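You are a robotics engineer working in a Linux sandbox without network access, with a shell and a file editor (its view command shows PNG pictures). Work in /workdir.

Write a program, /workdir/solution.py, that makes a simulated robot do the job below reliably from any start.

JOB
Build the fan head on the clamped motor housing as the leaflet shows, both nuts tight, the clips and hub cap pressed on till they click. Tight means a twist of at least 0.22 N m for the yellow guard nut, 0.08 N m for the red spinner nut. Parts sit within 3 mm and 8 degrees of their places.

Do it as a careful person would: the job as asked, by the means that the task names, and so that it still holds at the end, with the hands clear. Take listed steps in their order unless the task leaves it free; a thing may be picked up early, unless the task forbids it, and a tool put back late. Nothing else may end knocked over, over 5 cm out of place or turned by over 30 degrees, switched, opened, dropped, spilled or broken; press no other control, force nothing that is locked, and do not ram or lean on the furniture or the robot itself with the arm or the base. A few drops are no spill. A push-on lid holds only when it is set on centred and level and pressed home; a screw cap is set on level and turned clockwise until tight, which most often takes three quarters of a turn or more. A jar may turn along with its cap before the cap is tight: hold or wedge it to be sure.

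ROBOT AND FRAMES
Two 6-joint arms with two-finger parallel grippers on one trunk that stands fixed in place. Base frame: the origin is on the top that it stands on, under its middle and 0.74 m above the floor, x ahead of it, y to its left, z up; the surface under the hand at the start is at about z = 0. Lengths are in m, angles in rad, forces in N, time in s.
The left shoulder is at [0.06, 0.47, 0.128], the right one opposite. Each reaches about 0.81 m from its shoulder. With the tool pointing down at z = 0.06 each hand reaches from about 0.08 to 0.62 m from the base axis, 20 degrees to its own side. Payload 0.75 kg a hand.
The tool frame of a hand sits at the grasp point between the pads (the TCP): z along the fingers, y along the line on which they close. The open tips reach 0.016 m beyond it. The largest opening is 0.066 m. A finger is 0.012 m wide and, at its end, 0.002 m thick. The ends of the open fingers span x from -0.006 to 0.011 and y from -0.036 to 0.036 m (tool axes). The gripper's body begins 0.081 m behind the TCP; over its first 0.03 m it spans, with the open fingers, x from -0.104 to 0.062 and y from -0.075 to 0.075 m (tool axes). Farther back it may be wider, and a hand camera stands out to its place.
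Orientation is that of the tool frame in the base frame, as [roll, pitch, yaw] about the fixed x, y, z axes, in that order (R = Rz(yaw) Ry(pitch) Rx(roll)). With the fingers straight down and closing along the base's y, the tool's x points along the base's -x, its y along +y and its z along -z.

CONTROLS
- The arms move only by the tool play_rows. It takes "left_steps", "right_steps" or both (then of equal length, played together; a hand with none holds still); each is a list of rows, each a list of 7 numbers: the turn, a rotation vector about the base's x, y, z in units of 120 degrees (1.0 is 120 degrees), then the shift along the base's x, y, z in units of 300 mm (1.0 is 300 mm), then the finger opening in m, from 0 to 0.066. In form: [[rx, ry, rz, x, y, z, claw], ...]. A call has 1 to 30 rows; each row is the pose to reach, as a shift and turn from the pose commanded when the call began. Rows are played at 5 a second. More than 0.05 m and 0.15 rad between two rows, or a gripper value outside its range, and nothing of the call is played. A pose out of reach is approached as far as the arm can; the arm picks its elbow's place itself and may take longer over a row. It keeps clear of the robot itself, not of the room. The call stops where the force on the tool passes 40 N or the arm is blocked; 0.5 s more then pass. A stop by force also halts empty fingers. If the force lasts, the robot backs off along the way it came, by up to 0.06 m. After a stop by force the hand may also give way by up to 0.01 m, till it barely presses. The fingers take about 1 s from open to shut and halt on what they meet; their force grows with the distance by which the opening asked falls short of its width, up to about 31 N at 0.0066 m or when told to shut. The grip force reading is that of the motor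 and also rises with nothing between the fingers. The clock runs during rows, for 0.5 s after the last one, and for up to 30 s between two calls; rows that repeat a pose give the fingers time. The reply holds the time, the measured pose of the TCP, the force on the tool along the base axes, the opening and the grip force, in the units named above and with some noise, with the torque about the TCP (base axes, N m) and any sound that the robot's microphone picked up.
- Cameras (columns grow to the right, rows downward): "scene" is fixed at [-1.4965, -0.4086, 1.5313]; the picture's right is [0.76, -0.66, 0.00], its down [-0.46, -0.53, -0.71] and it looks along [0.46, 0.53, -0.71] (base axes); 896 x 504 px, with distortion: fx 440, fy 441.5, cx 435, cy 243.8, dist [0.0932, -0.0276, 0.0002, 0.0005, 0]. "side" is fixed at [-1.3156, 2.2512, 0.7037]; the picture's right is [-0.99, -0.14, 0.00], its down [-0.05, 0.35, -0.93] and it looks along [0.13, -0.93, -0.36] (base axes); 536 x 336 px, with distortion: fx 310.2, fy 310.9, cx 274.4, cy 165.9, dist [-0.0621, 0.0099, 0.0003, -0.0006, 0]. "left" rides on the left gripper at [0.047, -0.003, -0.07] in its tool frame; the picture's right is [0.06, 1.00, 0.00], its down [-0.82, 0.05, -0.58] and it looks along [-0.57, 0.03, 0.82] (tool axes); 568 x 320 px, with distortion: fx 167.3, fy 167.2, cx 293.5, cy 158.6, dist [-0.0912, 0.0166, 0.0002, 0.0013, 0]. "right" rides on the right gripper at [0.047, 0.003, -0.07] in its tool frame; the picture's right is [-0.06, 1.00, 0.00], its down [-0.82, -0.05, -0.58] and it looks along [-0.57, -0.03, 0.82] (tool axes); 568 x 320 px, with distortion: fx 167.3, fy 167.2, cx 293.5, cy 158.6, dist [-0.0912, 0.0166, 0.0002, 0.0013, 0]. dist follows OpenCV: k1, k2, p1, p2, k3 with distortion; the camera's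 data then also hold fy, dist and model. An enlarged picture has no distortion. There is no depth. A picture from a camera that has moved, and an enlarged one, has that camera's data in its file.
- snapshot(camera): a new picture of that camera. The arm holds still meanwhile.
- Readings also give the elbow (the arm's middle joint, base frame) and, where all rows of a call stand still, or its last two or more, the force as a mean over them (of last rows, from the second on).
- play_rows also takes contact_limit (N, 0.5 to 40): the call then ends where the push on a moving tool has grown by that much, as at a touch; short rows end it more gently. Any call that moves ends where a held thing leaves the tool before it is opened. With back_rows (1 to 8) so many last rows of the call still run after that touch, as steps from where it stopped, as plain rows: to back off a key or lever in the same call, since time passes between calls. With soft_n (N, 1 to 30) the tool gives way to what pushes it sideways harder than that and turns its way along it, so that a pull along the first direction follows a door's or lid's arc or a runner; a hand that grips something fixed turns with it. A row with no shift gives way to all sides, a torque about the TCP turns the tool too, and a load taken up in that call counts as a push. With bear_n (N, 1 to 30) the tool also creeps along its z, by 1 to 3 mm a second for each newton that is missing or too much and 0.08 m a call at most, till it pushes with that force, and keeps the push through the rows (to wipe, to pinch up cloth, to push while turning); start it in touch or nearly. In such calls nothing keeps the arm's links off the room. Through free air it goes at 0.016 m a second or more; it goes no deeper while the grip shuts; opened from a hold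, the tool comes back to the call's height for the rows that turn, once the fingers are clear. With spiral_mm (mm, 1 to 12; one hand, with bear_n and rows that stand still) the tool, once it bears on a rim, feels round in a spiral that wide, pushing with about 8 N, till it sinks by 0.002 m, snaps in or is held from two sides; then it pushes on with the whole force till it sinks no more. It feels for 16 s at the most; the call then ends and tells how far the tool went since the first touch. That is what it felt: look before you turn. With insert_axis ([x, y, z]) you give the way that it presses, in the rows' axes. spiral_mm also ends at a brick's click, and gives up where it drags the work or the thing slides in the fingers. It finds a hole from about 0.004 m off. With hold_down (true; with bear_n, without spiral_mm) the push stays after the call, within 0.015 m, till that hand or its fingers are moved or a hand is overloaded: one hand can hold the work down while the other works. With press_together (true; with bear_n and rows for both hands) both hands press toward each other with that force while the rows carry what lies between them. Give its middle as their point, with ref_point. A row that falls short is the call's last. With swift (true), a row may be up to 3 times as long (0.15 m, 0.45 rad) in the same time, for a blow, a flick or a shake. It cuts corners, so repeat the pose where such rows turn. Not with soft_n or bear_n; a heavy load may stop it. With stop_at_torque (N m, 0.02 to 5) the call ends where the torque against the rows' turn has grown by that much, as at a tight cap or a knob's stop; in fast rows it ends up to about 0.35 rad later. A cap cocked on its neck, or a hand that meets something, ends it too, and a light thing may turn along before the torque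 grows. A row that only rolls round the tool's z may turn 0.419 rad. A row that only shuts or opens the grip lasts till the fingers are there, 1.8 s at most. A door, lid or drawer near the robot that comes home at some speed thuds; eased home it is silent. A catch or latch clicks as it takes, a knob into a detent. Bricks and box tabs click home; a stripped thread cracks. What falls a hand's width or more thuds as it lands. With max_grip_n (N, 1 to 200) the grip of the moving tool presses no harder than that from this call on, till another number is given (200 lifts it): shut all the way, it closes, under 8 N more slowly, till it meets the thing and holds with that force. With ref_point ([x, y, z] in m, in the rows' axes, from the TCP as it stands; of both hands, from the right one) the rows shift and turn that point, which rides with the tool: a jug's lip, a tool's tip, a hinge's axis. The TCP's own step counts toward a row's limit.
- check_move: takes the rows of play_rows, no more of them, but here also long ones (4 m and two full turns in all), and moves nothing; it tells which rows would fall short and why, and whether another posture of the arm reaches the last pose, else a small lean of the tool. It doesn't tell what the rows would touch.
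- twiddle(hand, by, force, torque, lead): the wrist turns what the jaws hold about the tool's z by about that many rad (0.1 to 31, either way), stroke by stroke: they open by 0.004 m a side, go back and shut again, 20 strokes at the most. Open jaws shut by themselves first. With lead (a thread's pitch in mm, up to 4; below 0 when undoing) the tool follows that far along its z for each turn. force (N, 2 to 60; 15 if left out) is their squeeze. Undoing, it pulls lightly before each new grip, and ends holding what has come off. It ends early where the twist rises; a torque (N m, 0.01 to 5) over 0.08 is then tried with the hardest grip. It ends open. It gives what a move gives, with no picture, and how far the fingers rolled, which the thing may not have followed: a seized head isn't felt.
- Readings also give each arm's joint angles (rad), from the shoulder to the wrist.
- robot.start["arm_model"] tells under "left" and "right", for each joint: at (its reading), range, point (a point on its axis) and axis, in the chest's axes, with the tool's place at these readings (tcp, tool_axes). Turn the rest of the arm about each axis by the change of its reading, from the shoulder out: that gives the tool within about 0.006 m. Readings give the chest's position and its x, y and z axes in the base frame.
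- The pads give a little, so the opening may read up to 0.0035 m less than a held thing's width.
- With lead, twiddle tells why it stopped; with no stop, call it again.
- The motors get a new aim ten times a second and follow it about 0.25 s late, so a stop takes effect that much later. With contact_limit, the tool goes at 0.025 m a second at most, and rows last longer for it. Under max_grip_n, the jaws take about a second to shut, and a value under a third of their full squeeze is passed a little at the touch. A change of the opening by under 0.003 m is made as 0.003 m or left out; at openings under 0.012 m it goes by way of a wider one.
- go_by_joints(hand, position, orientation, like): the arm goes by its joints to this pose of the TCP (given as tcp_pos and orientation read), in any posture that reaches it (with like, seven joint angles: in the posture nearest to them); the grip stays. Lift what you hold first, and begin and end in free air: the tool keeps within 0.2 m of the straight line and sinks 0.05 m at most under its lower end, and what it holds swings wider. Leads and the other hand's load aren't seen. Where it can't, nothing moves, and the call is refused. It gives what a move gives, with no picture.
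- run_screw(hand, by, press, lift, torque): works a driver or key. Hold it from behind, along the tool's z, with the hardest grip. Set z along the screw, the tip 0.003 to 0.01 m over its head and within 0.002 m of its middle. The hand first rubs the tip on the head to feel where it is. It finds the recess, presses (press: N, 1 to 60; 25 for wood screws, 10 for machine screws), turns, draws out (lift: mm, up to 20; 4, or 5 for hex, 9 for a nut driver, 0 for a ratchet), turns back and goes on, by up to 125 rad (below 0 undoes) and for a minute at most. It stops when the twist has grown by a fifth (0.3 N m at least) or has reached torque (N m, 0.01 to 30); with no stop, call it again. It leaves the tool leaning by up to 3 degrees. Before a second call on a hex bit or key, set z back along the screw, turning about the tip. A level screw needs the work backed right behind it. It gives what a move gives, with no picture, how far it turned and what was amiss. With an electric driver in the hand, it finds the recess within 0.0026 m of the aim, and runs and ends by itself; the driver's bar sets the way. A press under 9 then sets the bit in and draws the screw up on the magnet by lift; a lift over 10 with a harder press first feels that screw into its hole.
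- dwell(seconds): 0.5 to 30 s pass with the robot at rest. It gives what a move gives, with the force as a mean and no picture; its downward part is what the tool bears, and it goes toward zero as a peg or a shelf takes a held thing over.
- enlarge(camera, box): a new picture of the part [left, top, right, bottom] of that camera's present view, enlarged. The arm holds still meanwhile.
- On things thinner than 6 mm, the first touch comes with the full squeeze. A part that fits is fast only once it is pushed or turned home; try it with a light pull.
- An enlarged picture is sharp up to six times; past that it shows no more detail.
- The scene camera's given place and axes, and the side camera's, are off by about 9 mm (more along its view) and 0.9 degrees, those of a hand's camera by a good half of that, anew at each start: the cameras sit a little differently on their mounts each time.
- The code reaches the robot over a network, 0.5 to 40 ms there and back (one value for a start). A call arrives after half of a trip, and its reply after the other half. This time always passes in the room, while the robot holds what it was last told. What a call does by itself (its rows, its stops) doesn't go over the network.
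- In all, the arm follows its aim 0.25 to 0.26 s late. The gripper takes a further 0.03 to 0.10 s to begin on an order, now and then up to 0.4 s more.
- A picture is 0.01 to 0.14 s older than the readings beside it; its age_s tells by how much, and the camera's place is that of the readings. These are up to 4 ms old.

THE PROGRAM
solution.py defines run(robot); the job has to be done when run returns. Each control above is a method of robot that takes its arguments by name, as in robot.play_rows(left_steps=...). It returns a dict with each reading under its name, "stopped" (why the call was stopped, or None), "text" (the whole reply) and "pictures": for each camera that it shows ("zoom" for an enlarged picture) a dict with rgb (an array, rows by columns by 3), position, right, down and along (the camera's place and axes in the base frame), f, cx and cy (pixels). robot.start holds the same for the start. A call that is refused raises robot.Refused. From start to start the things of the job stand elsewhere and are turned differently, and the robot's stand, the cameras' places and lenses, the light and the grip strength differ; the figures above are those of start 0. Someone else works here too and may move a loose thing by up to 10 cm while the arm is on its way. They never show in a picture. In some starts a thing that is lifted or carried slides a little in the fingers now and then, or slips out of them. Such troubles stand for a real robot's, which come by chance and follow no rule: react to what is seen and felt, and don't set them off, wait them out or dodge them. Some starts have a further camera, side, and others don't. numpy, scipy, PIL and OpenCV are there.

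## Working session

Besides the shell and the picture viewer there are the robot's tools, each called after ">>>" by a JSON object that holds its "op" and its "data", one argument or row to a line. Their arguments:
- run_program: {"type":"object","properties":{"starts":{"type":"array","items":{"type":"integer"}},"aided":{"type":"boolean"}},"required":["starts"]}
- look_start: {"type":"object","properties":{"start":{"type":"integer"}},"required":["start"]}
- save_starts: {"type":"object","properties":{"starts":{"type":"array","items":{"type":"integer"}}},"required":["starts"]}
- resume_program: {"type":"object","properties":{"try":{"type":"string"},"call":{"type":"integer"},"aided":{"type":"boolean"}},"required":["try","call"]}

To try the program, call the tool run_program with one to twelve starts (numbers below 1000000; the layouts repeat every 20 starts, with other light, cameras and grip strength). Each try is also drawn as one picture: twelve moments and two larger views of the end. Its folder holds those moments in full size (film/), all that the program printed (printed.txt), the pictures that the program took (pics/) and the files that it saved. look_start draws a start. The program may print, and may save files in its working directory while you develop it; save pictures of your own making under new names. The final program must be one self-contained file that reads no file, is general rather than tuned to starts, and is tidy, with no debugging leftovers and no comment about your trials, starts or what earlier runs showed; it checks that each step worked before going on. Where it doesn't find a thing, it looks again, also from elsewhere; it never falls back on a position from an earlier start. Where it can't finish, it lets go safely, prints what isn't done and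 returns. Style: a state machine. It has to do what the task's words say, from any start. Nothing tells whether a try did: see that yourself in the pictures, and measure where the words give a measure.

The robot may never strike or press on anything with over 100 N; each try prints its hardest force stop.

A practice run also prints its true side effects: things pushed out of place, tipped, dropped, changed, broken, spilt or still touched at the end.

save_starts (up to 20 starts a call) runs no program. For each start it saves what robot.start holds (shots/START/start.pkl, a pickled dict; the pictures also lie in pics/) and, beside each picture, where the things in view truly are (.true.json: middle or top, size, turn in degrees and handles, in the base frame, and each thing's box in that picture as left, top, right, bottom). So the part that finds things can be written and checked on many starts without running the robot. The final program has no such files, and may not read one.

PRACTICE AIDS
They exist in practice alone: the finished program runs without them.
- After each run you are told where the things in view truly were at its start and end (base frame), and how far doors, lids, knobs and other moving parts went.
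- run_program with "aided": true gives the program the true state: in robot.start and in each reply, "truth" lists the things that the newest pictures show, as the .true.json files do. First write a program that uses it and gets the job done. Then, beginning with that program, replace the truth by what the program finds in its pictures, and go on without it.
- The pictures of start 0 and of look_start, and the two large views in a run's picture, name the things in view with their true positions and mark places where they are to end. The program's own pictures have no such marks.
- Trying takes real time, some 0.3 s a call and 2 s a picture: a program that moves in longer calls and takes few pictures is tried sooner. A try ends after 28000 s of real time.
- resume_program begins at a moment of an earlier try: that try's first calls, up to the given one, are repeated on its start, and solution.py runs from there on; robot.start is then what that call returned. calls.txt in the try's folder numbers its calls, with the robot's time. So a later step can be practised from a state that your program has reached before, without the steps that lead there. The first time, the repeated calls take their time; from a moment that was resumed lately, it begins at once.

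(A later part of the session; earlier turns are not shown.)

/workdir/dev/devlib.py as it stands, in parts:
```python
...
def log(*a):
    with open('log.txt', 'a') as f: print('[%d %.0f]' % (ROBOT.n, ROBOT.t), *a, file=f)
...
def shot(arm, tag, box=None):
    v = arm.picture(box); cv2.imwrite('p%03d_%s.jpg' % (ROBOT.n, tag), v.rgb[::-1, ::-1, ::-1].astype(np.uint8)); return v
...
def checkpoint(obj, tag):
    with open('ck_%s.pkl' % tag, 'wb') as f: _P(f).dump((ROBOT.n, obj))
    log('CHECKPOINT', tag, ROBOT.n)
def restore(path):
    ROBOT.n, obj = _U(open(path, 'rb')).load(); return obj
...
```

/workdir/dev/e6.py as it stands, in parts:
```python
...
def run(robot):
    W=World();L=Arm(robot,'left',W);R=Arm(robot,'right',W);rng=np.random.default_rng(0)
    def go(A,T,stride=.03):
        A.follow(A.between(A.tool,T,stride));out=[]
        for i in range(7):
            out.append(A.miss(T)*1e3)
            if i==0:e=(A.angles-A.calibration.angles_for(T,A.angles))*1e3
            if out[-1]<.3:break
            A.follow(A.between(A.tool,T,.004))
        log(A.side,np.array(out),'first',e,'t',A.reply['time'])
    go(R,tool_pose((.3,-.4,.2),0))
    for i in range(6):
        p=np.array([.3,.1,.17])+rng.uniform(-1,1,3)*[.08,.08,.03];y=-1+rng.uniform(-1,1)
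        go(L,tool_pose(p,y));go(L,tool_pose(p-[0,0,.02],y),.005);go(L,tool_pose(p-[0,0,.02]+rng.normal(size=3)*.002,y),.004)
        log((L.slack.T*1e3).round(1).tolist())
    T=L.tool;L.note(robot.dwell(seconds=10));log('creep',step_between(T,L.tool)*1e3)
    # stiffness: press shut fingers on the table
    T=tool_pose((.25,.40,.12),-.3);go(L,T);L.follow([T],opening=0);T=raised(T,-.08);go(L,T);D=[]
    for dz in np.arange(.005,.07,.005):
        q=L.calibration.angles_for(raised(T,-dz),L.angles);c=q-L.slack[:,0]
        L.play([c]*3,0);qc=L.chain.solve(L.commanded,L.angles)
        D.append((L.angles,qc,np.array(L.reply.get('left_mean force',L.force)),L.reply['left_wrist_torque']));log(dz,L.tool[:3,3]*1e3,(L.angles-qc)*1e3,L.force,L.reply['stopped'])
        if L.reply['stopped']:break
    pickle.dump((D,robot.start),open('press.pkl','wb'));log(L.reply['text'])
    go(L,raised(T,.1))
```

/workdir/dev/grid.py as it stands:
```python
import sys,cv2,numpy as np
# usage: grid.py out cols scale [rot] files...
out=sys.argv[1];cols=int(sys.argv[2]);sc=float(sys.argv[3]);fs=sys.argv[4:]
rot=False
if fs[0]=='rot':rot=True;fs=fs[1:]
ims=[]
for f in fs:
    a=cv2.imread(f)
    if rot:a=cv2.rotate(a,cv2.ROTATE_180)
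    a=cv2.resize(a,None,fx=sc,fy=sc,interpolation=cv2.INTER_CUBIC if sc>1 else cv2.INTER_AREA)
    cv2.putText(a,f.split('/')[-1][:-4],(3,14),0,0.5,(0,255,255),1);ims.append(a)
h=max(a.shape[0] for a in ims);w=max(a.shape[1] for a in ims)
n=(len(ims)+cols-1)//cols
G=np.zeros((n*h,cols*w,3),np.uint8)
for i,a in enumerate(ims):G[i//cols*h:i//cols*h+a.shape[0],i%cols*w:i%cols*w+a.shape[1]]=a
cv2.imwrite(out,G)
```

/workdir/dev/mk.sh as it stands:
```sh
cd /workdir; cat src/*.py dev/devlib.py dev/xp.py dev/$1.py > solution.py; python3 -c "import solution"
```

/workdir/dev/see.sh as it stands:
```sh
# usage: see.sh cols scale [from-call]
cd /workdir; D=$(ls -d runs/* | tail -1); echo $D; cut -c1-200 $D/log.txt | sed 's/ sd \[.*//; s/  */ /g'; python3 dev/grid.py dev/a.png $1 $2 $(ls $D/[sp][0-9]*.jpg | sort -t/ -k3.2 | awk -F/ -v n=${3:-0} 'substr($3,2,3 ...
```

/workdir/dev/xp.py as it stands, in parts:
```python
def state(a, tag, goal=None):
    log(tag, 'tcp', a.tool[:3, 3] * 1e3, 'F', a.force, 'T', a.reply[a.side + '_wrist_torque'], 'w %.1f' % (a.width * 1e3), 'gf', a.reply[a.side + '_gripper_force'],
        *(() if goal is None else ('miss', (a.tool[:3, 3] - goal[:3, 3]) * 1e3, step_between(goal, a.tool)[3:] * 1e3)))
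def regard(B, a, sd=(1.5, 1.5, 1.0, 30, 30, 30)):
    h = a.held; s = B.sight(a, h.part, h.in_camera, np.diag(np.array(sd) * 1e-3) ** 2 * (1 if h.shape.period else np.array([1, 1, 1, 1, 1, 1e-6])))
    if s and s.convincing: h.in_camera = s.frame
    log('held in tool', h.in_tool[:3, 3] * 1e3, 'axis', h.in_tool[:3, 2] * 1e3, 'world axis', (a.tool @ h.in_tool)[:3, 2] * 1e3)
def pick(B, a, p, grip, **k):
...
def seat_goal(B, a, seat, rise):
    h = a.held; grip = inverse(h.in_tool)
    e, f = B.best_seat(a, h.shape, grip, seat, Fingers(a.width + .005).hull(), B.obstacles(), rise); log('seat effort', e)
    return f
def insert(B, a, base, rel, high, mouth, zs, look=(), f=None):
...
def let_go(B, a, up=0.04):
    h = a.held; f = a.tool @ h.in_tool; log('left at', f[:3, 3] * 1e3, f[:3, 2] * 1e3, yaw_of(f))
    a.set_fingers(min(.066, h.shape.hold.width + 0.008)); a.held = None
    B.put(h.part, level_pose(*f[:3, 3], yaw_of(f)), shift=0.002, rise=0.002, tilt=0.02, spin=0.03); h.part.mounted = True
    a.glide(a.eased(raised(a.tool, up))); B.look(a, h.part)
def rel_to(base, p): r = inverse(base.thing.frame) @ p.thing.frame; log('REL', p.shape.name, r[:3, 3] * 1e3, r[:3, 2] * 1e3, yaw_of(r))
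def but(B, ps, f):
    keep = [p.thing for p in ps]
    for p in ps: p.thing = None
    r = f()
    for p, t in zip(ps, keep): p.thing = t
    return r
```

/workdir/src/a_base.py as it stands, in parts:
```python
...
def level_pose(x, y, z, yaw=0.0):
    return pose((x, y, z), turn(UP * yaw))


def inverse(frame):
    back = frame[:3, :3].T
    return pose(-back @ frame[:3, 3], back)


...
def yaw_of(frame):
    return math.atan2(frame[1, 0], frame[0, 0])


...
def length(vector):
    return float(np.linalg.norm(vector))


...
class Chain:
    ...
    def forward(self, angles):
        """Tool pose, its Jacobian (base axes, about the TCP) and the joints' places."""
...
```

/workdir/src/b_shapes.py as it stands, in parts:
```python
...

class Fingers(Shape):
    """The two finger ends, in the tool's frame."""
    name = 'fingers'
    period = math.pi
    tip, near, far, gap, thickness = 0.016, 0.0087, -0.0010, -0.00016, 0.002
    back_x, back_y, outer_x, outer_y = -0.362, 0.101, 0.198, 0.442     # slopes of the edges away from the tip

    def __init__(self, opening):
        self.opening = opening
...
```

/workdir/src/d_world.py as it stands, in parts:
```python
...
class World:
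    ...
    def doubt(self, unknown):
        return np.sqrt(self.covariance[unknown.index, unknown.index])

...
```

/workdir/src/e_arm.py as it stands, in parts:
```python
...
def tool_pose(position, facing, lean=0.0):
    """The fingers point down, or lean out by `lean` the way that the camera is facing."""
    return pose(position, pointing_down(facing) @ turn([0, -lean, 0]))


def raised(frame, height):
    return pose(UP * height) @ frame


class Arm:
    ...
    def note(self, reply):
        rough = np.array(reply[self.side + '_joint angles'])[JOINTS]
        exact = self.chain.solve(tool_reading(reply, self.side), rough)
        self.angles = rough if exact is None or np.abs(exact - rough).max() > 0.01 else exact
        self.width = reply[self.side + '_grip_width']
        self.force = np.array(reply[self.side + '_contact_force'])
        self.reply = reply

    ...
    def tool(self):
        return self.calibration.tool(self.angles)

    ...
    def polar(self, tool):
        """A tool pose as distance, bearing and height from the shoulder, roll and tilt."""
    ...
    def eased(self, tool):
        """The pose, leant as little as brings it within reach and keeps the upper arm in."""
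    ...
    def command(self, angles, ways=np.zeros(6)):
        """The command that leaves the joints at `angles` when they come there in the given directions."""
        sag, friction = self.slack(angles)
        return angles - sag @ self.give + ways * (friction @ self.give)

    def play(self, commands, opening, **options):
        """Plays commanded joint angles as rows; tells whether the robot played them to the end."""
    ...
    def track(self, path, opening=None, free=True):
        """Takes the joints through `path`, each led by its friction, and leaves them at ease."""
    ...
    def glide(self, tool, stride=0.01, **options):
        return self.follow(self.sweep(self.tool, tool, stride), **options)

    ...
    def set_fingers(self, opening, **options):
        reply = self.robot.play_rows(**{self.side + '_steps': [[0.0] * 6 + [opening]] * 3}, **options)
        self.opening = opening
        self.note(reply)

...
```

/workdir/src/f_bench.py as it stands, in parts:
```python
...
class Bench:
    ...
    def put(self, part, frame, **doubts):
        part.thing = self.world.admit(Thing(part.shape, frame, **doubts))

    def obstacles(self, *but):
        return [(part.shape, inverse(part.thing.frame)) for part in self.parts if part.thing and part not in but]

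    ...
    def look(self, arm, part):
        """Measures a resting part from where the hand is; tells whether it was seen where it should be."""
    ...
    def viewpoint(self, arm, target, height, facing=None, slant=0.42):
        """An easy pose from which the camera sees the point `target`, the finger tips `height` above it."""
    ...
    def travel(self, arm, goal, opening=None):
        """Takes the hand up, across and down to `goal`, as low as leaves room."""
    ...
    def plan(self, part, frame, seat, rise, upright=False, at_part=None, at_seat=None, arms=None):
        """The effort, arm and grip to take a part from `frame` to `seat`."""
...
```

View /workdir/dev/a.png

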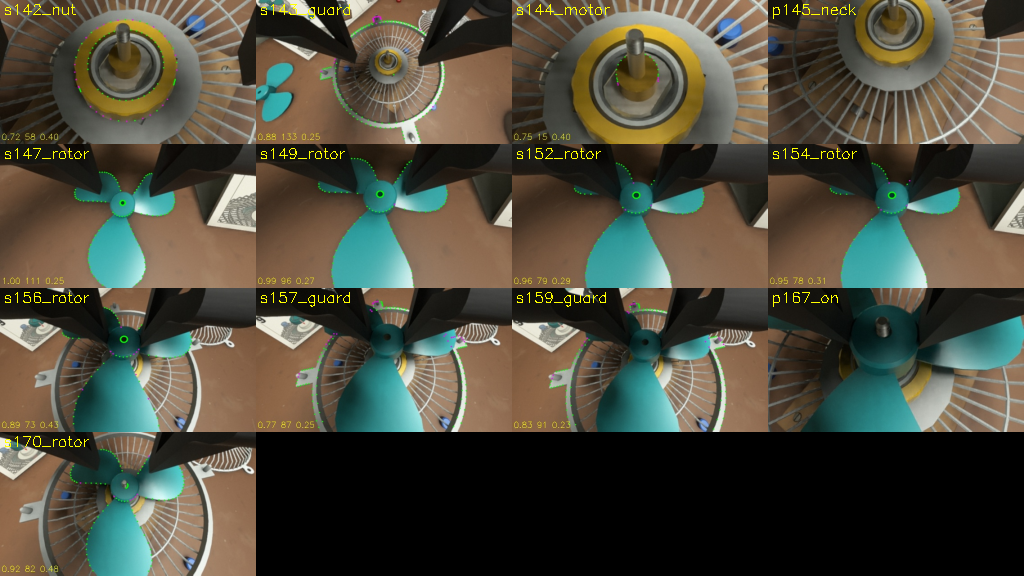

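```bash
cd /workdir; cat >> dev/xp.py <<'E'
def screw(B, a, axis, z, pitch, stop, width):
    cw = int(np.sign(-a.chain.forward(a.angles)[1][5, 5])); e5 = np.eye(6)[5]; tot = 0
    for k in range(6):
        r0 = a.angles[5]; span = abs(cw * 2.6 - r0); N = math.ceil(span / 0.14); drop = pitch * span / 6.28
        d = e5 * cw * span + np.eye(6)[1] * drop / 0.5
        ways = np.zeros(6); ways[1] = .5; ways[5] = cw
        done = a.play([a.command(a.angles + d * i / N, ways) for i in range(1, N + 1)], 0.0, stop_at_torque=stop); tot += abs(a.angles[5] - r0); log(k, done, a.angles, tot); state(a, 'stroke')
        if not done: break
        z -= drop; a.set_fingers(min(.066, width + 0.012)); shot(a, 'nut', [220, 80, 370, 165])
        a.track([a.angles + e5 * (r - a.angles[5]) for r in np.linspace(a.angles[5], -cw * 2.6, 40)[1:]]); state(a, 'back')
        goal = tool_pose((axis[0], axis[1], z), yaw_of(a.tool) + math.pi)
        if length(goal[:3, 3] - a.tool[:3, 3]) > 0.001: a.glide(goal); state(a, 'fix', goal)
        a.set_fingers(0.0)
    a.play([a.command(a.angles)], 0.0)
E
cat > dev/x2.py <<'E'

def main(robot):
    B, P = restore('/workdir/runs/019_start4/ck_rotor_in.pkl'); L, R = B.arms; H = P[Housing]; G = P[RearGuard]
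    n = P[SpinnerNut]; seat = level_pose(0, 0, 0.116); n.shape.hold.floor = 0.004
    e, a, grip = B.plan(n, n.thing.frame, H.thing.frame @ seat, 0.015, upright=True, at_seat=B.obstacles(n, G)); log('plan', e, a.side, grip[:3, 3] * 1e3, grip[:3, 2], a.polar(n.thing.frame @ grip))
    pick(B, a, n, grip); checkpoint((B, P), 'rnut')
    f = but(B, [G], lambda: seat_goal(B, a, H.thing.frame @ seat, .015))
    insert(B, a, H, seat, 0.126, 0.126, [0.122, 0.119, 0.116], [G, P[Rotor]], f); shot(a, 'on', [220, 80, 370, 165]); checkpoint((B, P), 'rnut_on')
    screw(B, a, H.thing.position, a.tool[2, 3], 0.002, 0.1, 0.0242)
    checkpoint((B, P), 'stop')
    for i in range(16):
        r = robot.play_rows(right_steps=[[0, 0, -0.015 * (1 if i < 12 else 4) / 2.0944 * (i > 0), 0, 0, 0, 0]] * 2); a.note(r); log('roll %.4f' % a.angles[5], r['right_wrist_torque'], a.tool[:3, 3] * 1e3, r['text'].split('chest axes')[1].split('\n')[1:])
    shot(a, 'tight', [220, 80, 370, 165])
E
sh dev/mk.sh x2
```

```text
(no output)
```

>>> {"op": "resume_program", "data": {
  "try": "019_start4",
  "call": 170
}}

```text
start 4: the program ran to its end; ended at 302 s after 0 calls; force stops 0; side effects: none; picture: runs/020_start4/film.png
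truly, at the start (base frame, m): fan motor middle [0.462, -0.025, 0.039], turned 42.0 degrees; grey rear guard middle [0.214, 0.227, 0.022], turned -33.0 degrees; teal rotor middle [0.541, 0.232, 0.01], turned 170.0 degrees; white front guard middle [0.218, -0.223, 0.026], turned -162.0 degrees; yellow guard nut middle [0.436, 0.392, 0.007], turned -71.0 degrees; red spinner nut middle [0.448, -0.292, 0.008], turned 6.0 degrees; teal hub cap middle [0.489, -0.399, 0.007], turned 29.0 degrees; blue guard clip middle [0.298, -0.055, 0.007], turned 24.0 degrees; blue guard clip middle [0.416, 0.08, 0.007], turned -32.0 degrees; blue guard clip middle [0.36, -0.385, 0.007], turned -150.0 degrees; leaflet middle [0.634, -0.09, 0.133], turned -90.0 degrees
truly, at the end (base frame, m): fan motor middle [0.31, 0.03, 0.087], turned 90.0 degrees; grey rear guard middle [0.31, 0.029, 0.092], turned -89.0 degrees; teal rotor middle [0.313, 0.037, 0.106], turned 105.0 degrees; white front guard middle [0.218, -0.223, 0.026], turned -162.0 degrees; yellow guard nut middle [0.31, 0.03, 0.081], turned -125.0 degrees; red spinner nut middle [0.448, -0.292, 0.008], turned 6.0 degrees; teal hub cap middle [0.489, -0.399, 0.007], turned 29.0 degrees; blue guard clip middle [0.189, 0.045, 0.007], turned 2.0 degrees; blue guard clip middle [0.298, -0.055, 0.007], turned 24.0 degrees; blue guard clip middle [0.416, 0.08, 0.007], turned -32.0 degrees; blue guard clip middle [0.36, -0.385, 0.007], turned -150.0 degrees; leaflet middle [0.634, -0.09, 0.133], turned -90.0 degrees
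EXC =B.obstacles(n, G)); log('plan', e, a.side, grip[:3, 3] * 1e3, grip[:3, 2], a.polar(n.thing.frame @ grip))
                                                                                                                                ^^^^^^
AttributeError: 'NoneType' object has no attribute 'side'
```

```bash
cd /workdir; sh dev/see.sh 4 0.45 50
```

```text
runs/020_start4
[170 0] Traceback (most recent call last):
 File "solution.py", line 1301, in run
 try: main(ROBOT)
 ~~~~^^^^^^^
 File "solution.py", line 1375, in main
 e, a, grip = B.plan(n, n.thing.frame, H.thing.frame @ seat, 0.015, upright=True, at_seat=B.obstacles(n, G)); log('plan', e, a.side, grip[:3, 3] * 1e3, grip[:3, 2], a.polar(n.thing.frame @ grip))
 ^^^^^^
AttributeError: 'NoneType' object has no attribute 'side'

[170 0] cpu 0.018881573000000013ls: cannot access 'runs/020_start4/[sp][0-9]*.jpg': No such file or directory
Traceback (most recent call last):
  File "/workdir/dev/grid.py", line 5, in <module>
    if fs[0]=='rot':rot=True;fs=fs[1:]
       ~~^^^
IndexError: list index out of range
```

View /workdir/dev/a.png

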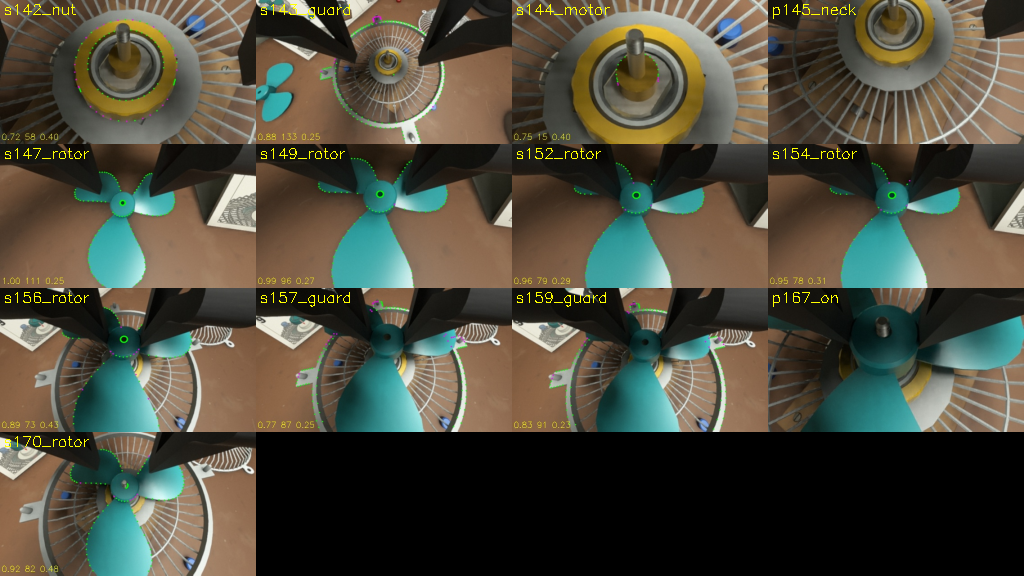

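```bash
cd /workdir; cat >> dev/xp.py <<'E'
def move(B, p, spot):
    seat = level_pose(*spot, 0)
    e, a, grip = B.plan(p, p.thing.frame, seat, 0.02); log('plan', e, a.side, grip[:3, 2])
    pick(B, a, p, grip); f = seat_goal(B, a, seat, 0.02)
    at = lambda z: raised(f, z) @ inverse(a.held.in_tool)
    B.travel(a, a.eased(at(0.02))); regard(B, a); a.glide(at(-0.001), 0.005, free=False); state(a, 'down', at(0)); let_go(B, a); p.mounted = False
E
python3 - <<'E'
s=open('/workdir/dev/x2.py').read()
s=s.replace("    e, a, grip = B.plan(n,","    move(B, n, (0.14, -0.06))\n    e, a, grip = B.plan(n,").replace("right_steps","left_steps").replace("right_wrist","left_wrist")
open('/workdir/dev/x2.py','w').write(s)
s=open('/workdir/src/f_bench.py').read()
s=s.replace('''        return [(part.shape, inverse(part.thing.frame)) for part in self.parts if part.thing and part not in but]''','''        return [(Stand(), np.eye(4))] + [(part.shape, inverse(part.thing.frame)) for part in self.parts if part.thing and part not in but]''')
open('/workdir/src/f_bench.py','w').write(s)
s=open('/workdir/src/b_shapes.py').read()
s=s.replace('''class Fingers(Shape):''','''class Stand(Shape):
    """The robot's own mast and the feet of its arms."""
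    size = top = 0.6
    bulk = [(0, 0, 0.03, 0, top), (0, 0, 0.055, 0, 0.03), (0.06, 0.47, 0.07, 0, 0.15), (0.06, -0.47, 0.07, 0, 0.15)]


class Fingers(Shape):''')
open('/workdir/src/b_shapes.py','w').write(s)
E
sh dev/mk.sh x2
```

```text
(no output)
```

>>> {"op": "resume_program", "data": {
  "try": "019_start4",
  "call": 170
}}

```text
start 4: the program ran to its end; ended at 522 s after 102 calls; force stops 0; side effects: fh spinner is still touched; picture: runs/021_start4/film.png
truly, at the start (base frame, m): fan motor middle [0.462, -0.025, 0.039], turned 42.0 degrees; grey rear guard middle [0.214, 0.227, 0.022], turned -33.0 degrees; teal rotor middle [0.541, 0.232, 0.01], turned 170.0 degrees; white front guard middle [0.218, -0.223, 0.026], turned -162.0 degrees; yellow guard nut middle [0.436, 0.392, 0.007], turned -71.0 degrees; red spinner nut middle [0.448, -0.292, 0.008], turned 6.0 degrees; teal hub cap middle [0.489, -0.399, 0.007], turned 29.0 degrees; blue guard clip middle [0.298, -0.055, 0.007], turned 24.0 degrees; blue guard clip middle [0.416, 0.08, 0.007], turned -32.0 degrees; blue guard clip middle [0.36, -0.385, 0.007], turned -150.0 degrees; leaflet middle [0.634, -0.09, 0.133], turned -90.0 degrees
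truly, at the end (base frame, m): fan motor middle [0.31, 0.029, 0.087], turned 86.0 degrees; grey rear guard middle [0.31, 0.029, 0.092], turned -89.0 degrees; teal rotor middle [0.315, 0.036, 0.106], turned 94.0 degrees; white front guard middle [0.218, -0.223, 0.026], turned -162.0 degrees; yellow guard nut middle [0.31, 0.03, 0.081], turned -125.0 degrees; red spinner nut middle [0.31, 0.029, 0.125], turned -101.0 degrees; teal hub cap middle [0.489, -0.399, 0.007], turned 29.0 degrees; blue guard clip middle [0.189, 0.045, 0.007], turned 2.0 degrees; blue guard clip middle [0.298, -0.055, 0.007], turned 24.0 degrees; blue guard clip middle [0.416, 0.08, 0.007], turned -32.0 degrees; blue guard clip middle [0.36, -0.385, 0.007], turned -150.0 degrees; leaflet middle [0.634, -0.09, 0.133], turned -90.0 degrees
```

```bash
cd /workdir; sh dev/see.sh 5 0.36 50
```

```text
runs/021_start4
[170 0] plan 0.25936646518593864 right [ 0. 0. -1.]
[173 310] sight red spinner nut share 0.82 n 40 sc 0.61 moved [ 7.25 0.77 0.53 -0.75 -1.19 0.38]
[175 312] sight red spinner nut share 0.44 n 21 sc 0.54 moved [ 0.43 -0.01 0.42 -0.27 -0.8 -0.3 ]
[176 315] at part tcp [ 459.18 -290.14 19.72] F [ 8.7 3.5 -0.5] T [-0.13, 0.19, -0.01] w 35.9 gf 0.1 miss [ 1.56 0.07 -0.33] [ 0.44 -0.9 -3.32]
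[177 316] shut tcp [ 459.07 -290.13 19.34] F [6.7 3.4 0.4] T [-0.07, 0.11, -0.03] w 24.2 gf 33.4 miss [ 1.46 0.07 -0.7 ] [ 0.42 -2.88 -3.32]
[178 316] sight red spinner nut share 0.40 n 19 sc 0.52 moved [ 0.34 -0.14 0.38 17.11 0.11 -0.06]
[178 316] held in tool [ 4.81 0.1 19.29] axis [ -2.88 -0.42 -1000. ] world axis [ 0. -0.01 1000. ]
[179 318] lifted tcp [ 459.17 -290.49 39.53] F [-2. -0.5 -1.1] T [-0.14, 0.17, 0.01] w 24.2 gf 32.6
[180 318] sight red spinner nut share 0.36 n 17 sc 0.41 moved [ 0.34 -0.17 0.34 11.07 4.34 -0.03]
[180 318] held in tool [ 4.81 0.1 19.29] axis [ -2.88 -0.42 -1000. ] world axis [ 2. 0.16 1000. ]
[180 318] seat effort 0.22772220406200316
[182 325] sight red spinner nut share 0.42 n 20 sc 0.55 moved [-0.16 -0.34 0.95 0.04 4.8 -0. ]
[182 325] held in tool [ 4.81 0.1 19.29] axis [ -2.88 -0.42 -1000. ] world axis [ -1.95 0.17 1000. ]
[183 327] down tcp [139.03 -55.18 19.13] F [-1.5 -3.4 -0.7] T [0.22, -0.1, 0.0] w 24.2 gf 32.6 miss [ 0.18 0.2 -0.17] [ 1.06 -5.27 2.35]
[183 327] left at [140.16 -59.7 -0.19] [ 0.36 -5.36 999.99] 1.83024786836725
[186 331] sight red spinner nut share 0.48 n 23 sc 0.58 moved [ -0.39 -0.29 2. -16.6 1.9 0.5 ]
[186 331] plan 1.6697937405853045 left [ 0. 0. 20.] [ 0. 0. -1.] [ 0.54 -1.42 0.02 0.11 0. -0. ]
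[189 342] sight red spinner nut share 0.65 n 31 sc 0.67 moved [ 2.16 0.29 2.23 6.98 20.61 -2.25]
[191 344] sight red spinner nut share 0.48 n 24 sc 0.57 moved [ 0.6 -0.6 -0.09 -2.84 0.85 -0.05]
[192 346] at part tcp [137.86 -57.45 20.77] F [ 0.3 -3.9 -0.7] T [0.22, -0.05, 0.03] w 35.9 gf 0.0 miss [-1.44 0.99 -1.12] [0.89 6.64 0.3 ]
[193 348] shut tcp [138.67 -57.52 20.83] F [ 0.3 -2.1 0.5] T [0.12, 0.05, 0.0] w 24.2 gf 32.7 miss [-0.62 0.92 -1.05] [-1.29 4.79 0.15]
[194 348] sight red spinner nut share 0.49 n 22 sc 0.58 moved [ 0.04 0.22 -1.02 -15.24 -4.83 0.08]
[194 348] held in tool [-1.16 0.33 18.97] axis [ 4.79 1.29 -999.99] world axis [ -0.14 20.47 999.79]
[195 350] lifted tcp [138.94 -57.97 40.15] F [ 1. -1.5 -1. ] T [0.11, 0.09, -0.02] w 24.2 gf 32.5
[196 350] sight red spinner nut share 0.38 n 17 sc 0.47 moved [-0.03 0.2 -1.35 -4.87 -4.52 0. ]
[196 350] held in tool [-1.16 0.33 18.97] axis [ 4.79 1.29 -999.99] world axis [ -0.27 21.35 999.77]
[196 350] CHECKPOINT rnut 196
[196 350] seat effort 1.7873132189533334
[198 355] sight red spinner nut share 0.31 n 13 sc 0.55 moved [ -0. 0.38 -1.75 -15.35 -15.67 0.08]
[198 355] held in tool [-1.16 0.33 18.97] axis [ 4.79 1.29 -999.99] world axis [ 1.35 -3.81 999.99]
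[199 355] sight grey rear guard share 0.89 n 99 sc 0.29 moved [ 0.02 0.67 0.02 2.57 -0.27 0.77]
[200 355] sight teal rotor share 0.89 n 57 sc 0.44 moved [ 0.49 -0.33 0.23 3.56 1.16 1.14]
[201 357] hover tcp [313.91 28.52 148.53] F [-0.7 2.4 -3.8] T [-0.2, -0.17, 0.0] w 24.2 gf 33.3 miss [-0.01 -1.09 0.59] [ 4.5 -4.76 -2.72]
[202 357] sight grey rear guard share 0.92 n 98 sc 0.25 moved [ 0.21 0.31 0.09 0.8 -0.84 1.19]
[203 357] sight teal rotor share 0.89 n 56 sc 0.41 moved [ 0.27 -0.28 0.1 2.73 2.47 0.85]
[204 359] trimmed tcp [314.24 29.43 148.54] F [ 7.8 -12.9 4.1] T [0.2, 0.08, 0.01] w 24.2 gf 32.8 miss [ 0.35 -0.17 0.6 ] [-1.47 -3.4 -0.67]
[205 361] z 122 tcp [314.03 30.36 143.1 ] F [ 5.3 -8.3 8. ] T [0.31, 0.13, 0.02] w 24.2 gf 32.9 miss [0.14 0.76 2.17] [ 2.51 -3.95 -1.51]
[206 363] z 119 tcp [314.14 29.98 143.19] F [ 7.1 -13.6 8.7] T [0.19, 0.04, 0.01] w 24.2 gf 33.2 miss [0.25 0.38 5.25] [ 1.95 -9.99 -0.17]
[207 363] CHECKPOINT rnut_on 207
[208 368] 0 True [ 1.08 0.56 1.05 -0.09 1.55 -2.59] 2.955299859464018
[208 368] stroke tcp [315.03 30.21 143.15] F [-6. 12.4 -6.9] T [-0.39, -0.23, 0.0] w 24.2 gf 32.9
[212 380] back tcp [314.18 31.5 145.5 ] F [ 5.6 -8.8 3.1] T [0.24, 0.23, 0.01] w 35.9 gf 0.0
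[213 381] fix tcp [314.34 29.62 143.33] F [ 0.4 -1.2 0.4] T [0.13, 0.02, -0.01] w 35.9 gf 0.1 miss [-0.59 0.53 1.09] [ 2.13 -3.49 -0.34]
[216 394] 1 True [ 1.08 0.57 1.04 -0.09 1.56 -2.59] 8.148821773722224
[216 394] stroke tcp [314.64 29.52 142.73] F [-0.8 0.8 -0.1] T [-0.04, -0.19, 0.02] w 23.8 gf 33.1
[220 405] back tcp [313.51 29.8 142.51] F [-2.6 5.2 -3.4] T [-0.23, -0.16, -0.04] w 35.9 gf 0.0
[221 407] fix tcp [313.83 29.79 141.04] F [-5.9 12.6 -6.6] T [-0.23, -0.15, 0.01] w 35.9 gf 0.2 miss [-1.1 0.71 0.45] [ 0.05 -5.23 1.66]
[224 417] 2 True [ 1.08 0.57 1.04 -0.09 1.55 -2.59] 13.342966290835275
[224 417] stroke tcp [315.25 29.43 141.32] F [ 1.7 -4.4 3.8] T [0.17, -0.01, 0.05] w 23.8 gf 33.0
[228 429] back tcp [314.97 28.91 141.68] F [-3.2 4.5 -2.2] T [-0.09, -0.06, -0.02] w 36.7 gf 0.1
[229 430] fix tcp [314.5 28.67 139.06] F [ 4.4 -8.3 3.1] T [0.2, 0.12, 0.04] w 36.7 gf 0.1 miss [-0.43 -0.41 0.13] [-0.79 4.21 0.88]
[232 441] 3 True [ 1.08 0.57 1.05 -0.09 1.53 -2.59] 18.53215580400287
[232 441] stroke tcp [316.21 28.9 138.11] F [ 5. -9.4 8. ] T [0.37, 0.03, 0.09] w 23.4 gf 33.0
[236 453] back tcp [314.66 30.15 137.33] F [-4.4 9.2 -5.1] T [-0.23, -0.18, -0.04] w 36.3 gf 0.1
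[237 454] fix tcp [315.7 29. 137.9] F [ 1.6 -2.4 0.2] T [0.23, 0.12, 0.02] w 36.3 gf 0.0 miss [ 0.77 -0.08 0.62] [1.33 1.27 0.1 ]
[240 465] 4 True [ 1.08 0.57 1.04 -0.09 1.54 -2.59] 23.730653683470386
[240 465] stroke tcp [315.79 29. 137.59] F [ 1.1 -1.1 1.8] T [0.33, 0.13, 0.04] w 23.4 gf 32.9
[244 476] back tcp [315.29 28.79 138.41] F [-1.3 3.5 -1.8] T [-0.18, -0.13, -0.06] w 36.3 gf 0.0
[245 478] fix tcp [314.86 30.36 134.89] F [-2.7 7.6 -5. ] T [-0.21, -0.13, -0.06] w 36.3 gf 0.1 miss [-0.07 1.27 -0.73] [ 0.58 -0.28 -1.5 ]
[248 491] 5 True [ 1.08 0.57 1.06 -0.09 1.53 -2.59] 28.925061467567758
[248 491] stroke tcp [314.77 29.27 134.88] F [ 0.4 -2.1 2.5] T [0.33, -0.02, 0.04] w 23.4 gf 33.0
[252 503] back tcp [314.67 29.18 136.89] F [ 1.5 -1.3 1.3] T [0.17, 0.02, 0.0] w 36.7 gf 0.0
[253 504] fix tcp [314.28 29.06 133.91] F [-2.5 4.4 -2.8] T [-0.05, -0.02, -0.02] w 36.7 gf 0.2 miss [-0.65 -0.02 -0.06] [-1.36 -0.95 -0.66]
[255 506] CHECKPOINT stop 255
[256 508] roll 2.5978 [-0.1, -0.13, 0.03] [315.2 28.97 134.4 ] []
[257 508] roll 2.5900 [0.01, -0.03, 0.05] [315.2 28.88 134.6 ] []
[258 509] roll 2.5765 [0.11, -0.02, 0.03] [315.09 28.88 134.59] []
[259 510] roll 2.5616 [0.18, 0.06, 0.02] [315.21 28.77 134.73] []
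[260 511] roll 2.5481 [0.22, 0.03, 0.04] [315.2 28.78 134.71] []
[261 512] roll 2.5335 [0.23, 0.03, 0.04] [315.21 28.77 134.73] []
[262 513] roll 2.5145 [0.08, -0.03, 0.04] [315.2 28.68 134.7 ] []
[263 514] roll 2.5038 [0.36, 0.18, 0.1] [315.12 28.28 134.62] []
[264 515] roll 2.4904 [0.32, 0.16, 0.08] [315.12 28.28 134.53] []
[265 516] roll 2.4689 [0.34, 0.16, 0.09] [315.12 28.28 134.32] []
[266 517] roll 2.4549 [-0.06, -0.04, 0.04] [314.95 27.77 133.38] []
[267 518] roll 2.4398 [0.26, 0.13, 0.08] [314.85 27.86 133.29] []
[268 519] roll 2.3816 [0.45, 0.17, 0.1] [314.85 27.86 133.29] []
[269 520] roll 2.3173 [0.39, 0.4, 0.04] [314.99 27.91 133.23] []
[270 521] roll 2.2645 [0.43, 0.37, 0.09] [314.9 27.92 133.13] []
[271 522] roll 2.1965 [0.51, 0.22, 0.07] [314.62 28. 133.09] []
[272 522] cpu 1.961649028
```

View /workdir/dev/a.png

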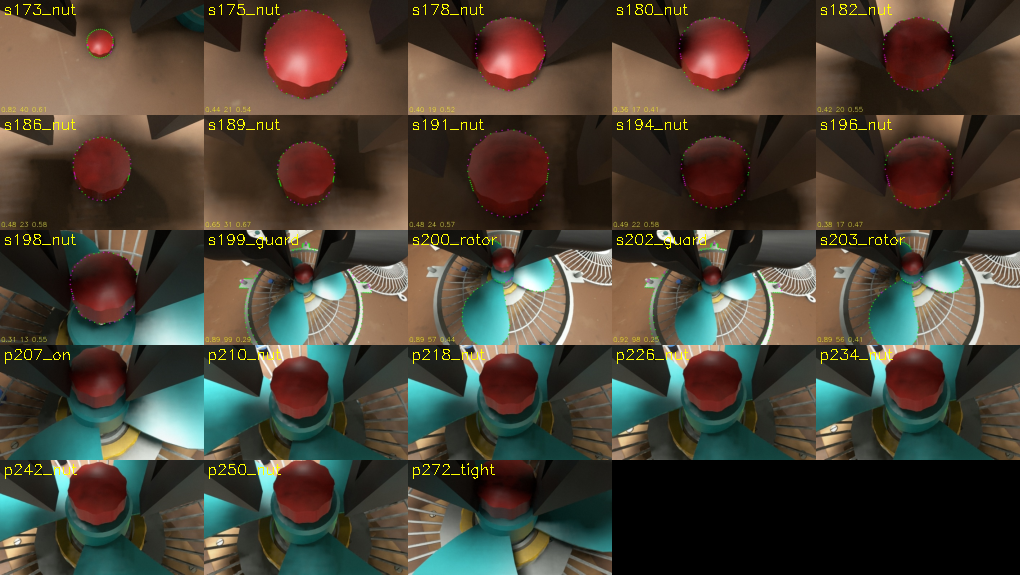

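```bash
cd /workdir; cat > dev/x2.py <<'E'

def main(robot):
    B, P = restore('/workdir/runs/021_start4/ck_stop.pkl'); L, R = B.arms; H = P[Housing]; G = P[RearGuard]; a = L; axis = H.thing.position
    a.set_fingers(0.036); a.glide(tool_pose((axis[0], axis[1], 0.1375), yaw_of(a.tool) + math.pi)); a.set_fingers(0.0)
    screw(B, a, H.thing.position, 0.1375, 0.00125, 0.08, 0.0242)
    checkpoint((B, P), 'stop')
    for i in range(22):
        r = robot.play_rows(left_steps=[[0, 0, -0.02 * (1 if i < 14 else 4) / 2.0944 * (i > 0), 0, 0, 0, 0]] * 2); a.note(r); log('roll %.4f' % a.angles[5], r['left_wrist_torque'], a.tool[:3, 3] * 1e3, r['text'].split('chest axes')[1].split('\n')[1:])
    shot(a, 'tight', [220, 80, 370, 165])
E
sh dev/mk.sh x2
```

```text
(no output)
```

>>> {"op": "resume_program", "data": {
  "try": "021_start4",
  "call": 255
}}

```text
start 4: the program ran to its end; ended at 568 s after 37 calls; force stops 0; side effects: fh spinner is still touched; picture: runs/022_start4/film.png
truly, at the start (base frame, m): fan motor middle [0.462, -0.025, 0.039], turned 42.0 degrees; grey rear guard middle [0.214, 0.227, 0.022], turned -33.0 degrees; teal rotor middle [0.541, 0.232, 0.01], turned 170.0 degrees; white front guard middle [0.218, -0.223, 0.026], turned -162.0 degrees; yellow guard nut middle [0.436, 0.392, 0.007], turned -71.0 degrees; red spinner nut middle [0.448, -0.292, 0.008], turned 6.0 degrees; teal hub cap middle [0.489, -0.399, 0.007], turned 29.0 degrees; blue guard clip middle [0.298, -0.055, 0.007], turned 24.0 degrees; blue guard clip middle [0.416, 0.08, 0.007], turned -32.0 degrees; blue guard clip middle [0.36, -0.385, 0.007], turned -150.0 degrees; leaflet middle [0.634, -0.09, 0.133], turned -90.0 degrees
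truly, at the end (base frame, m): fan motor middle [0.31, 0.029, 0.089], turned 86.0 degrees; grey rear guard middle [0.31, 0.029, 0.092], turned -89.0 degrees; teal rotor middle [0.314, 0.035, 0.108], turned 93.0 degrees; white front guard middle [0.218, -0.223, 0.026], turned -162.0 degrees; yellow guard nut middle [0.31, 0.03, 0.081], turned -125.0 degrees; red spinner nut middle [0.31, 0.029, 0.126], turned 134.0 degrees; teal hub cap middle [0.489, -0.399, 0.007], turned 29.0 degrees; blue guard clip middle [0.189, 0.045, 0.007], turned 2.0 degrees; blue guard clip middle [0.298, -0.055, 0.007], turned 24.0 degrees; blue guard clip middle [0.416, 0.08, 0.007], turned -32.0 degrees; blue guard clip middle [0.36, -0.385, 0.007], turned -150.0 degrees; leaflet middle [0.634, -0.09, 0.133], turned -90.0 degrees
```

```bash
cd /workdir; sh dev/see.sh 5 0.36 50
```

```text
runs/022_start4
[260 521] 0 True [ 1.08 0.57 1.05 -0.09 1.53 -2.59] 5.190557076412977
[260 521] stroke tcp [315.91 27.93 137.77] F [ 1.6 -2.1 3.5] T [0.32, 0.11, 0.08] w 23.4 gf 32.7
[264 533] back tcp [315.43 27.24 138.88] F [-2.6 4.5 -1.3] T [0.08, 0.01, 0.03] w 36.7 gf 0.0
[265 534] fix tcp [314.18 28.77 136.01] F [ 3.1 -6.1 1.7] T [0.09, 0.01, 0.02] w 36.7 gf 0.1 miss [-0.75 -0.31 -0.45] [ 0.51 1.48 -0.83]
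[268 546] REPLY play_rows stopped in row 8 (left hand): the torque grew by the amount asked; the commanded pose is now the measured one {}
[268 546] 1 False [ 1.08 0.57 1.05 -0.08 1.53 -1.13] 8.92311332540036
[268 546] stroke tcp [315.8 28.97 135.82] F [-2.3 4.6 0. ] T [-0.18, -0.24, -0.05] w 23.8 gf 32.9
[269 547] CHECKPOINT stop 269
[270 548] roll -1.1220 [-0.25, -0.09, -0.03] [315.88 29.38 136.78] []
[271 549] roll -1.1311 [0.34, 0.31, 0.1] [316. 28.9 136.97] []
[272 550] roll -1.1471 [-0.04, -0.05, 0.12] [316. 28.9 137.08] []
[273 551] roll -1.1543 [0.3, 0.31, 0.36] [316.02 28.96 137.07] []
[274 552] roll -1.1747 [0.35, 0.27, 0.34] [315.72 28.86 136.97] []
[275 553] roll -1.1990 [0.04, -0.05, 0.27] [315.62 28.76 137.07] []
[276 554] roll -1.2181 [0.35, 0.25, 0.29] [315.43 28.65 137.11] []
[277 555] roll -1.2446 [0.32, 0.13, 0.23] [315.45 28.61 137.21] []
[278 556] roll -1.2629 [0.28, 0.17, 0.28] [315.26 28.41 137.21] []
[279 556] roll -1.2815 [0.33, 0.22, 0.24] [314.95 28.42 137.18] []
[280 558] roll -1.3022 [0.39, 0.19, 0.2] [314.65 28.21 137.21] []
[281 558] roll -1.3299 [0.46, 0.16, 0.19] [314.46 28.11 137.23] []
[282 559] roll -1.3436 [0.37, 0.2, 0.2] [314.37 27.99 137.47] []
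[283 560] roll -1.3671 [0.41, 0.23, 0.18] [314.17 27.89 137.48] []
[284 561] roll -1.4511 [0.5, 0.18, 0.24] [313.31 27.54 137.62] []
[285 562] roll -1.5215 [0.54, 0.22, 0.39] [312.86 27.38 137.67] []
[286 563] roll -1.5992 [0.51, 0.24, 0.5] [313.57 27.97 137.52] []
[287 564] roll -1.6869 [0.34, 0.19, 0.39] [314.13 28.51 137.49] []
[288 565] roll -1.7759 [0.56, 0.17, 0.28] [314.93 29.01 137.4 ] []
[289 566] roll -1.8695 [0.61, 0.15, 0.22] [315.8 29.36 137.68] []
[290 567] roll -1.9593 [0.57, 0.16, 0.09] [316.65 29.34 137.47] []
[291 568] roll -2.0251 [0.66, 0.08, 0.26] [317.18 29.33 137.54] []
[292 568] cpu 0.176856199
```

```bash
cd /workdir; cat > dev/x2.py <<'E'

def main(robot):
    B, P = restore('/workdir/runs/022_start4/ck_stop.pkl'); L, R = B.arms; H = P[Housing]; G = P[RearGuard]; a = L; robot.n = 274
    a.note(robot.start); a.commanded = a.chain.forward(a.command(a.angles))[0]; a.doubt[:6, :6] += np.diag([.002] * 3 + [.03] * 3) ** 2
    a.set_fingers(0.04); n = a.held.part; a.held = None; B.put(n, H.thing.frame @ level_pose(0, 0, 0.1157), shift=0.001, rise=0.002)
    r = P[Rotor]; B.put(r, r.thing.frame, shift=0.001, rise=0.002, spin=0.2)
    B.travel(a, B.viewpoint(a, n.thing.position, 0.08), opening=.066); B.look(a, r); rel_to(H, r); B.look(a, n); rel_to(H, n); B.look(a, G); rel_to(H, G)
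    f = P[FrontGuard]; seat = level_pose(0, 0, 0.0307)
    e, a, grip = B.plan(f, f.thing.frame, G.thing.frame @ seat, 0.035); log('plan', e, a.side, grip[:3, 3] * 1e3, grip[:3, 2], a.polar(f.thing.frame @ grip))
    pick(B, a, f, grip); checkpoint((B, P), 'front')
    insert(B, a, G, seat, 0.062, 0.044, [0.040, 0.035, 0.031, 0.027], [G]); shot(a, 'on'); let_go(B, a, 0.03); rel_to(G, f)
    checkpoint((B, P), 'front_in')
E
sh dev/mk.sh x2
```

```text
(no output)
```

>>> {"op": "resume_program", "data": {
  "try": "022_start4",
  "call": 274
}}

```text
start 4: the program ran to its end; ended at 601 s after 29 calls; force stops 0; side effects: none; picture: runs/023_start4/film.png
truly, at the start (base frame, m): fan motor middle [0.462, -0.025, 0.039], turned 42.0 degrees; grey rear guard middle [0.214, 0.227, 0.022], turned -33.0 degrees; teal rotor middle [0.541, 0.232, 0.01], turned 170.0 degrees; white front guard middle [0.218, -0.223, 0.026], turned -162.0 degrees; yellow guard nut middle [0.436, 0.392, 0.007], turned -71.0 degrees; red spinner nut middle [0.448, -0.292, 0.008], turned 6.0 degrees; teal hub cap middle [0.489, -0.399, 0.007], turned 29.0 degrees; blue guard clip middle [0.298, -0.055, 0.007], turned 24.0 degrees; blue guard clip middle [0.416, 0.08, 0.007], turned -32.0 degrees; blue guard clip middle [0.36, -0.385, 0.007], turned -150.0 degrees; leaflet middle [0.634, -0.09, 0.133], turned -90.0 degrees
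truly, at the end (base frame, m): fan motor middle [0.31, 0.031, 0.087], turned 87.0 degrees; grey rear guard middle [0.31, 0.029, 0.092], turned -89.0 degrees; teal rotor middle [0.314, 0.037, 0.106], turned 92.0 degrees; white front guard middle [0.31, 0.029, 0.127], turned 91.0 degrees; yellow guard nut middle [0.31, 0.03, 0.081], turned -125.0 degrees; red spinner nut middle [0.31, 0.031, 0.124], turned 136.0 degrees; teal hub cap middle [0.489, -0.399, 0.007], turned 29.0 degrees; blue guard clip middle [0.189, 0.045, 0.007], turned 2.0 degrees; blue guard clip middle [0.298, -0.055, 0.007], turned 24.0 degrees; leaflet middle [0.634, -0.09, 0.133], turned -90.0 degrees
```

```bash
cd /workdir; sh dev/see.sh 4 0.45 50
```

```text
runs/023_start4
[277 557] sight teal rotor share 0.90 n 94 sc 0.33 moved [ 1.47 -0.76 0.15 0.13 0.41 -228.87]
[277 557] REL teal rotor [-0.27 1.12 95.81] [ 6.05 0.43 999.98] 1.6050389185310303
[278 557] sight red spinner nut share 0.59 n 29 sc 0.59 moved [ 0.57 1.5 1.14 0.17 -0.39 0.37]
[278 557] REL red spinner nut [ 0.12 0.9 116.72] [ -0.03 -0.01 1000. ] 0.0002957886101998905
[279 557] sight grey rear guard share 0.96 n 162 sc 0.26 moved [ 0.22 0.75 -0.07 -0.38 0.46 -0.73]
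[279 557] REL grey rear guard [-0.16 -0.41 69.52] [ 0.69 -2.84 1000. ] 0.015744170954780812
[279 557] plan 1.6513433387880263 right [-0.49 0.49 60.36] [ 0.21 -0.21 -0.96] [0.3 0.98 0.06 1.71 0.3 0.04]
[282 568] sight white front guard share 0.92 n 80 sc 0.40 moved [ 0.24 -0.78 0.35 0.59 -6.35 1.39]
[284 570] sight white front guard share 0.81 n 59 sc 0.39 moved [ 0.13 -0.28 0.5 1.43 -4.76 0.71]
[285 572] at part tcp [ 226.44 -225.39 59.88] F [ 1.5 2.2 -0.6] T [-0.07, -0.02, 0.02] w 46.0 gf 0.0 miss [ 0.88 -0.1 -0.43] [-1.9 -2.35 -3.74]
[286 574] shut tcp [ 226.73 -225.76 59.79] F [1. 0.8 1.1] T [0.06, 0.11, 0.04] w 32.8 gf 33.3 miss [ 1.16 -0.47 -0.53] [-3.51 0.61 -5.67]
[287 574] sight white front guard share 0.88 n 50 sc 0.36 moved [-0.11 0.17 0.64 0.33 -6.23 2.99]
[287 574] held in tool [15.8 0.03 57.07] axis [-290.93 -2.94 -956.74] world axis [ 6.52 2.88 999.97]
[288 576] lifted tcp [ 226.78 -227.27 78.4 ] F [-3.2 -3.2 -4.1] T [0.16, -0.16, -0.08] w 32.8 gf 32.6
[289 576] sight white front guard share 0.70 n 38 sc 0.35 moved [-0.86 -0.82 0.08 11.35 -1.5 5.35]
[289 576] held in tool [15.8 -1.16 56.99] axis [-297.56 -12.03 -954.63] world axis [ 4.57 20.47 999.78]
[289 576] CHECKPOINT front 289
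[289 576] seat effort 0.9092867884423764
[292 584] sight white front guard share 0.60 n 35 sc 0.42 moved [ 1.38 1.41 -0.06 -7.11 14.72 -9.04]
[292 584] held in tool [15.84 0.81 57.02] axis [-302.75 3.39 -953.06] world axis [ -5.77 5.95 999.97]
[293 586] hover tcp [312.69 26.03 172.93] F [ 2.5 4. -1.8] T [0.11, -0.16, 0.0] w 32.8 gf 32.9 miss [-1.34 0.23 -2.69] [-2.11 3.67 3.38]
[295 590] trimmed tcp [314.01 25.63 172.34] F [ 2. 2.9 -1.8] T [0.18, -0.01, 0.01] w 32.8 gf 32.7 miss [-0.02 -0.17 -3.28] [ 0.01 2.62 -0.66]
[296 592] z 40 tcp [313.94 25.23 170.82] F [ 6.1 10.3 3.4] T [-0.23, 0.12, -0.02] w 32.8 gf 32.9 miss [-0.09 -0.59 2.2 ] [ 1.84 -5.22 3.02]
[297 594] z 35 tcp [313.31 25.64 164. ] F [-0.3 -2. -3.1] T [0.19, 0.01, -0.01] w 32.8 gf 33.2 miss [-0.72 -0.2 0.38] [ 0.19 -3.21 1.2 ]
[298 596] z 31 tcp [313.49 25.74 161.2 ] F [ 1.9 2. -1.5] T [0.05, 0.09, -0.01] w 32.8 gf 32.9 miss [-0.53 -0.11 1.58] [ 0.15 -3.2 1.2 ]
[299 598] z 27 tcp [313.73 26.63 159.9 ] F [ 0.9 1.1 -0.2] T [0.27, -0.06, 0.03] w 32.8 gf 32.8 miss [-0.29 0.77 4.28] [ -0.41 -11.18 -0.78]
[300 598] left at [314.9 29.55 100.8 ] [ -7.13 -10.92 999.91] 1.5950831484475212
[303 601] sight white front guard share 0.74 n 60 sc 0.33 moved [-1.38 -0.09 0.33 0.15 -1.29 0.26]
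[303 601] REL white front guard [ 0.7 -0.12 31.2 ] [ -0.35 1.8 1000. ] 1.570774342766618
[303 601] CHECKPOINT front_in 303
[303 601] cpu 1.698848331
```

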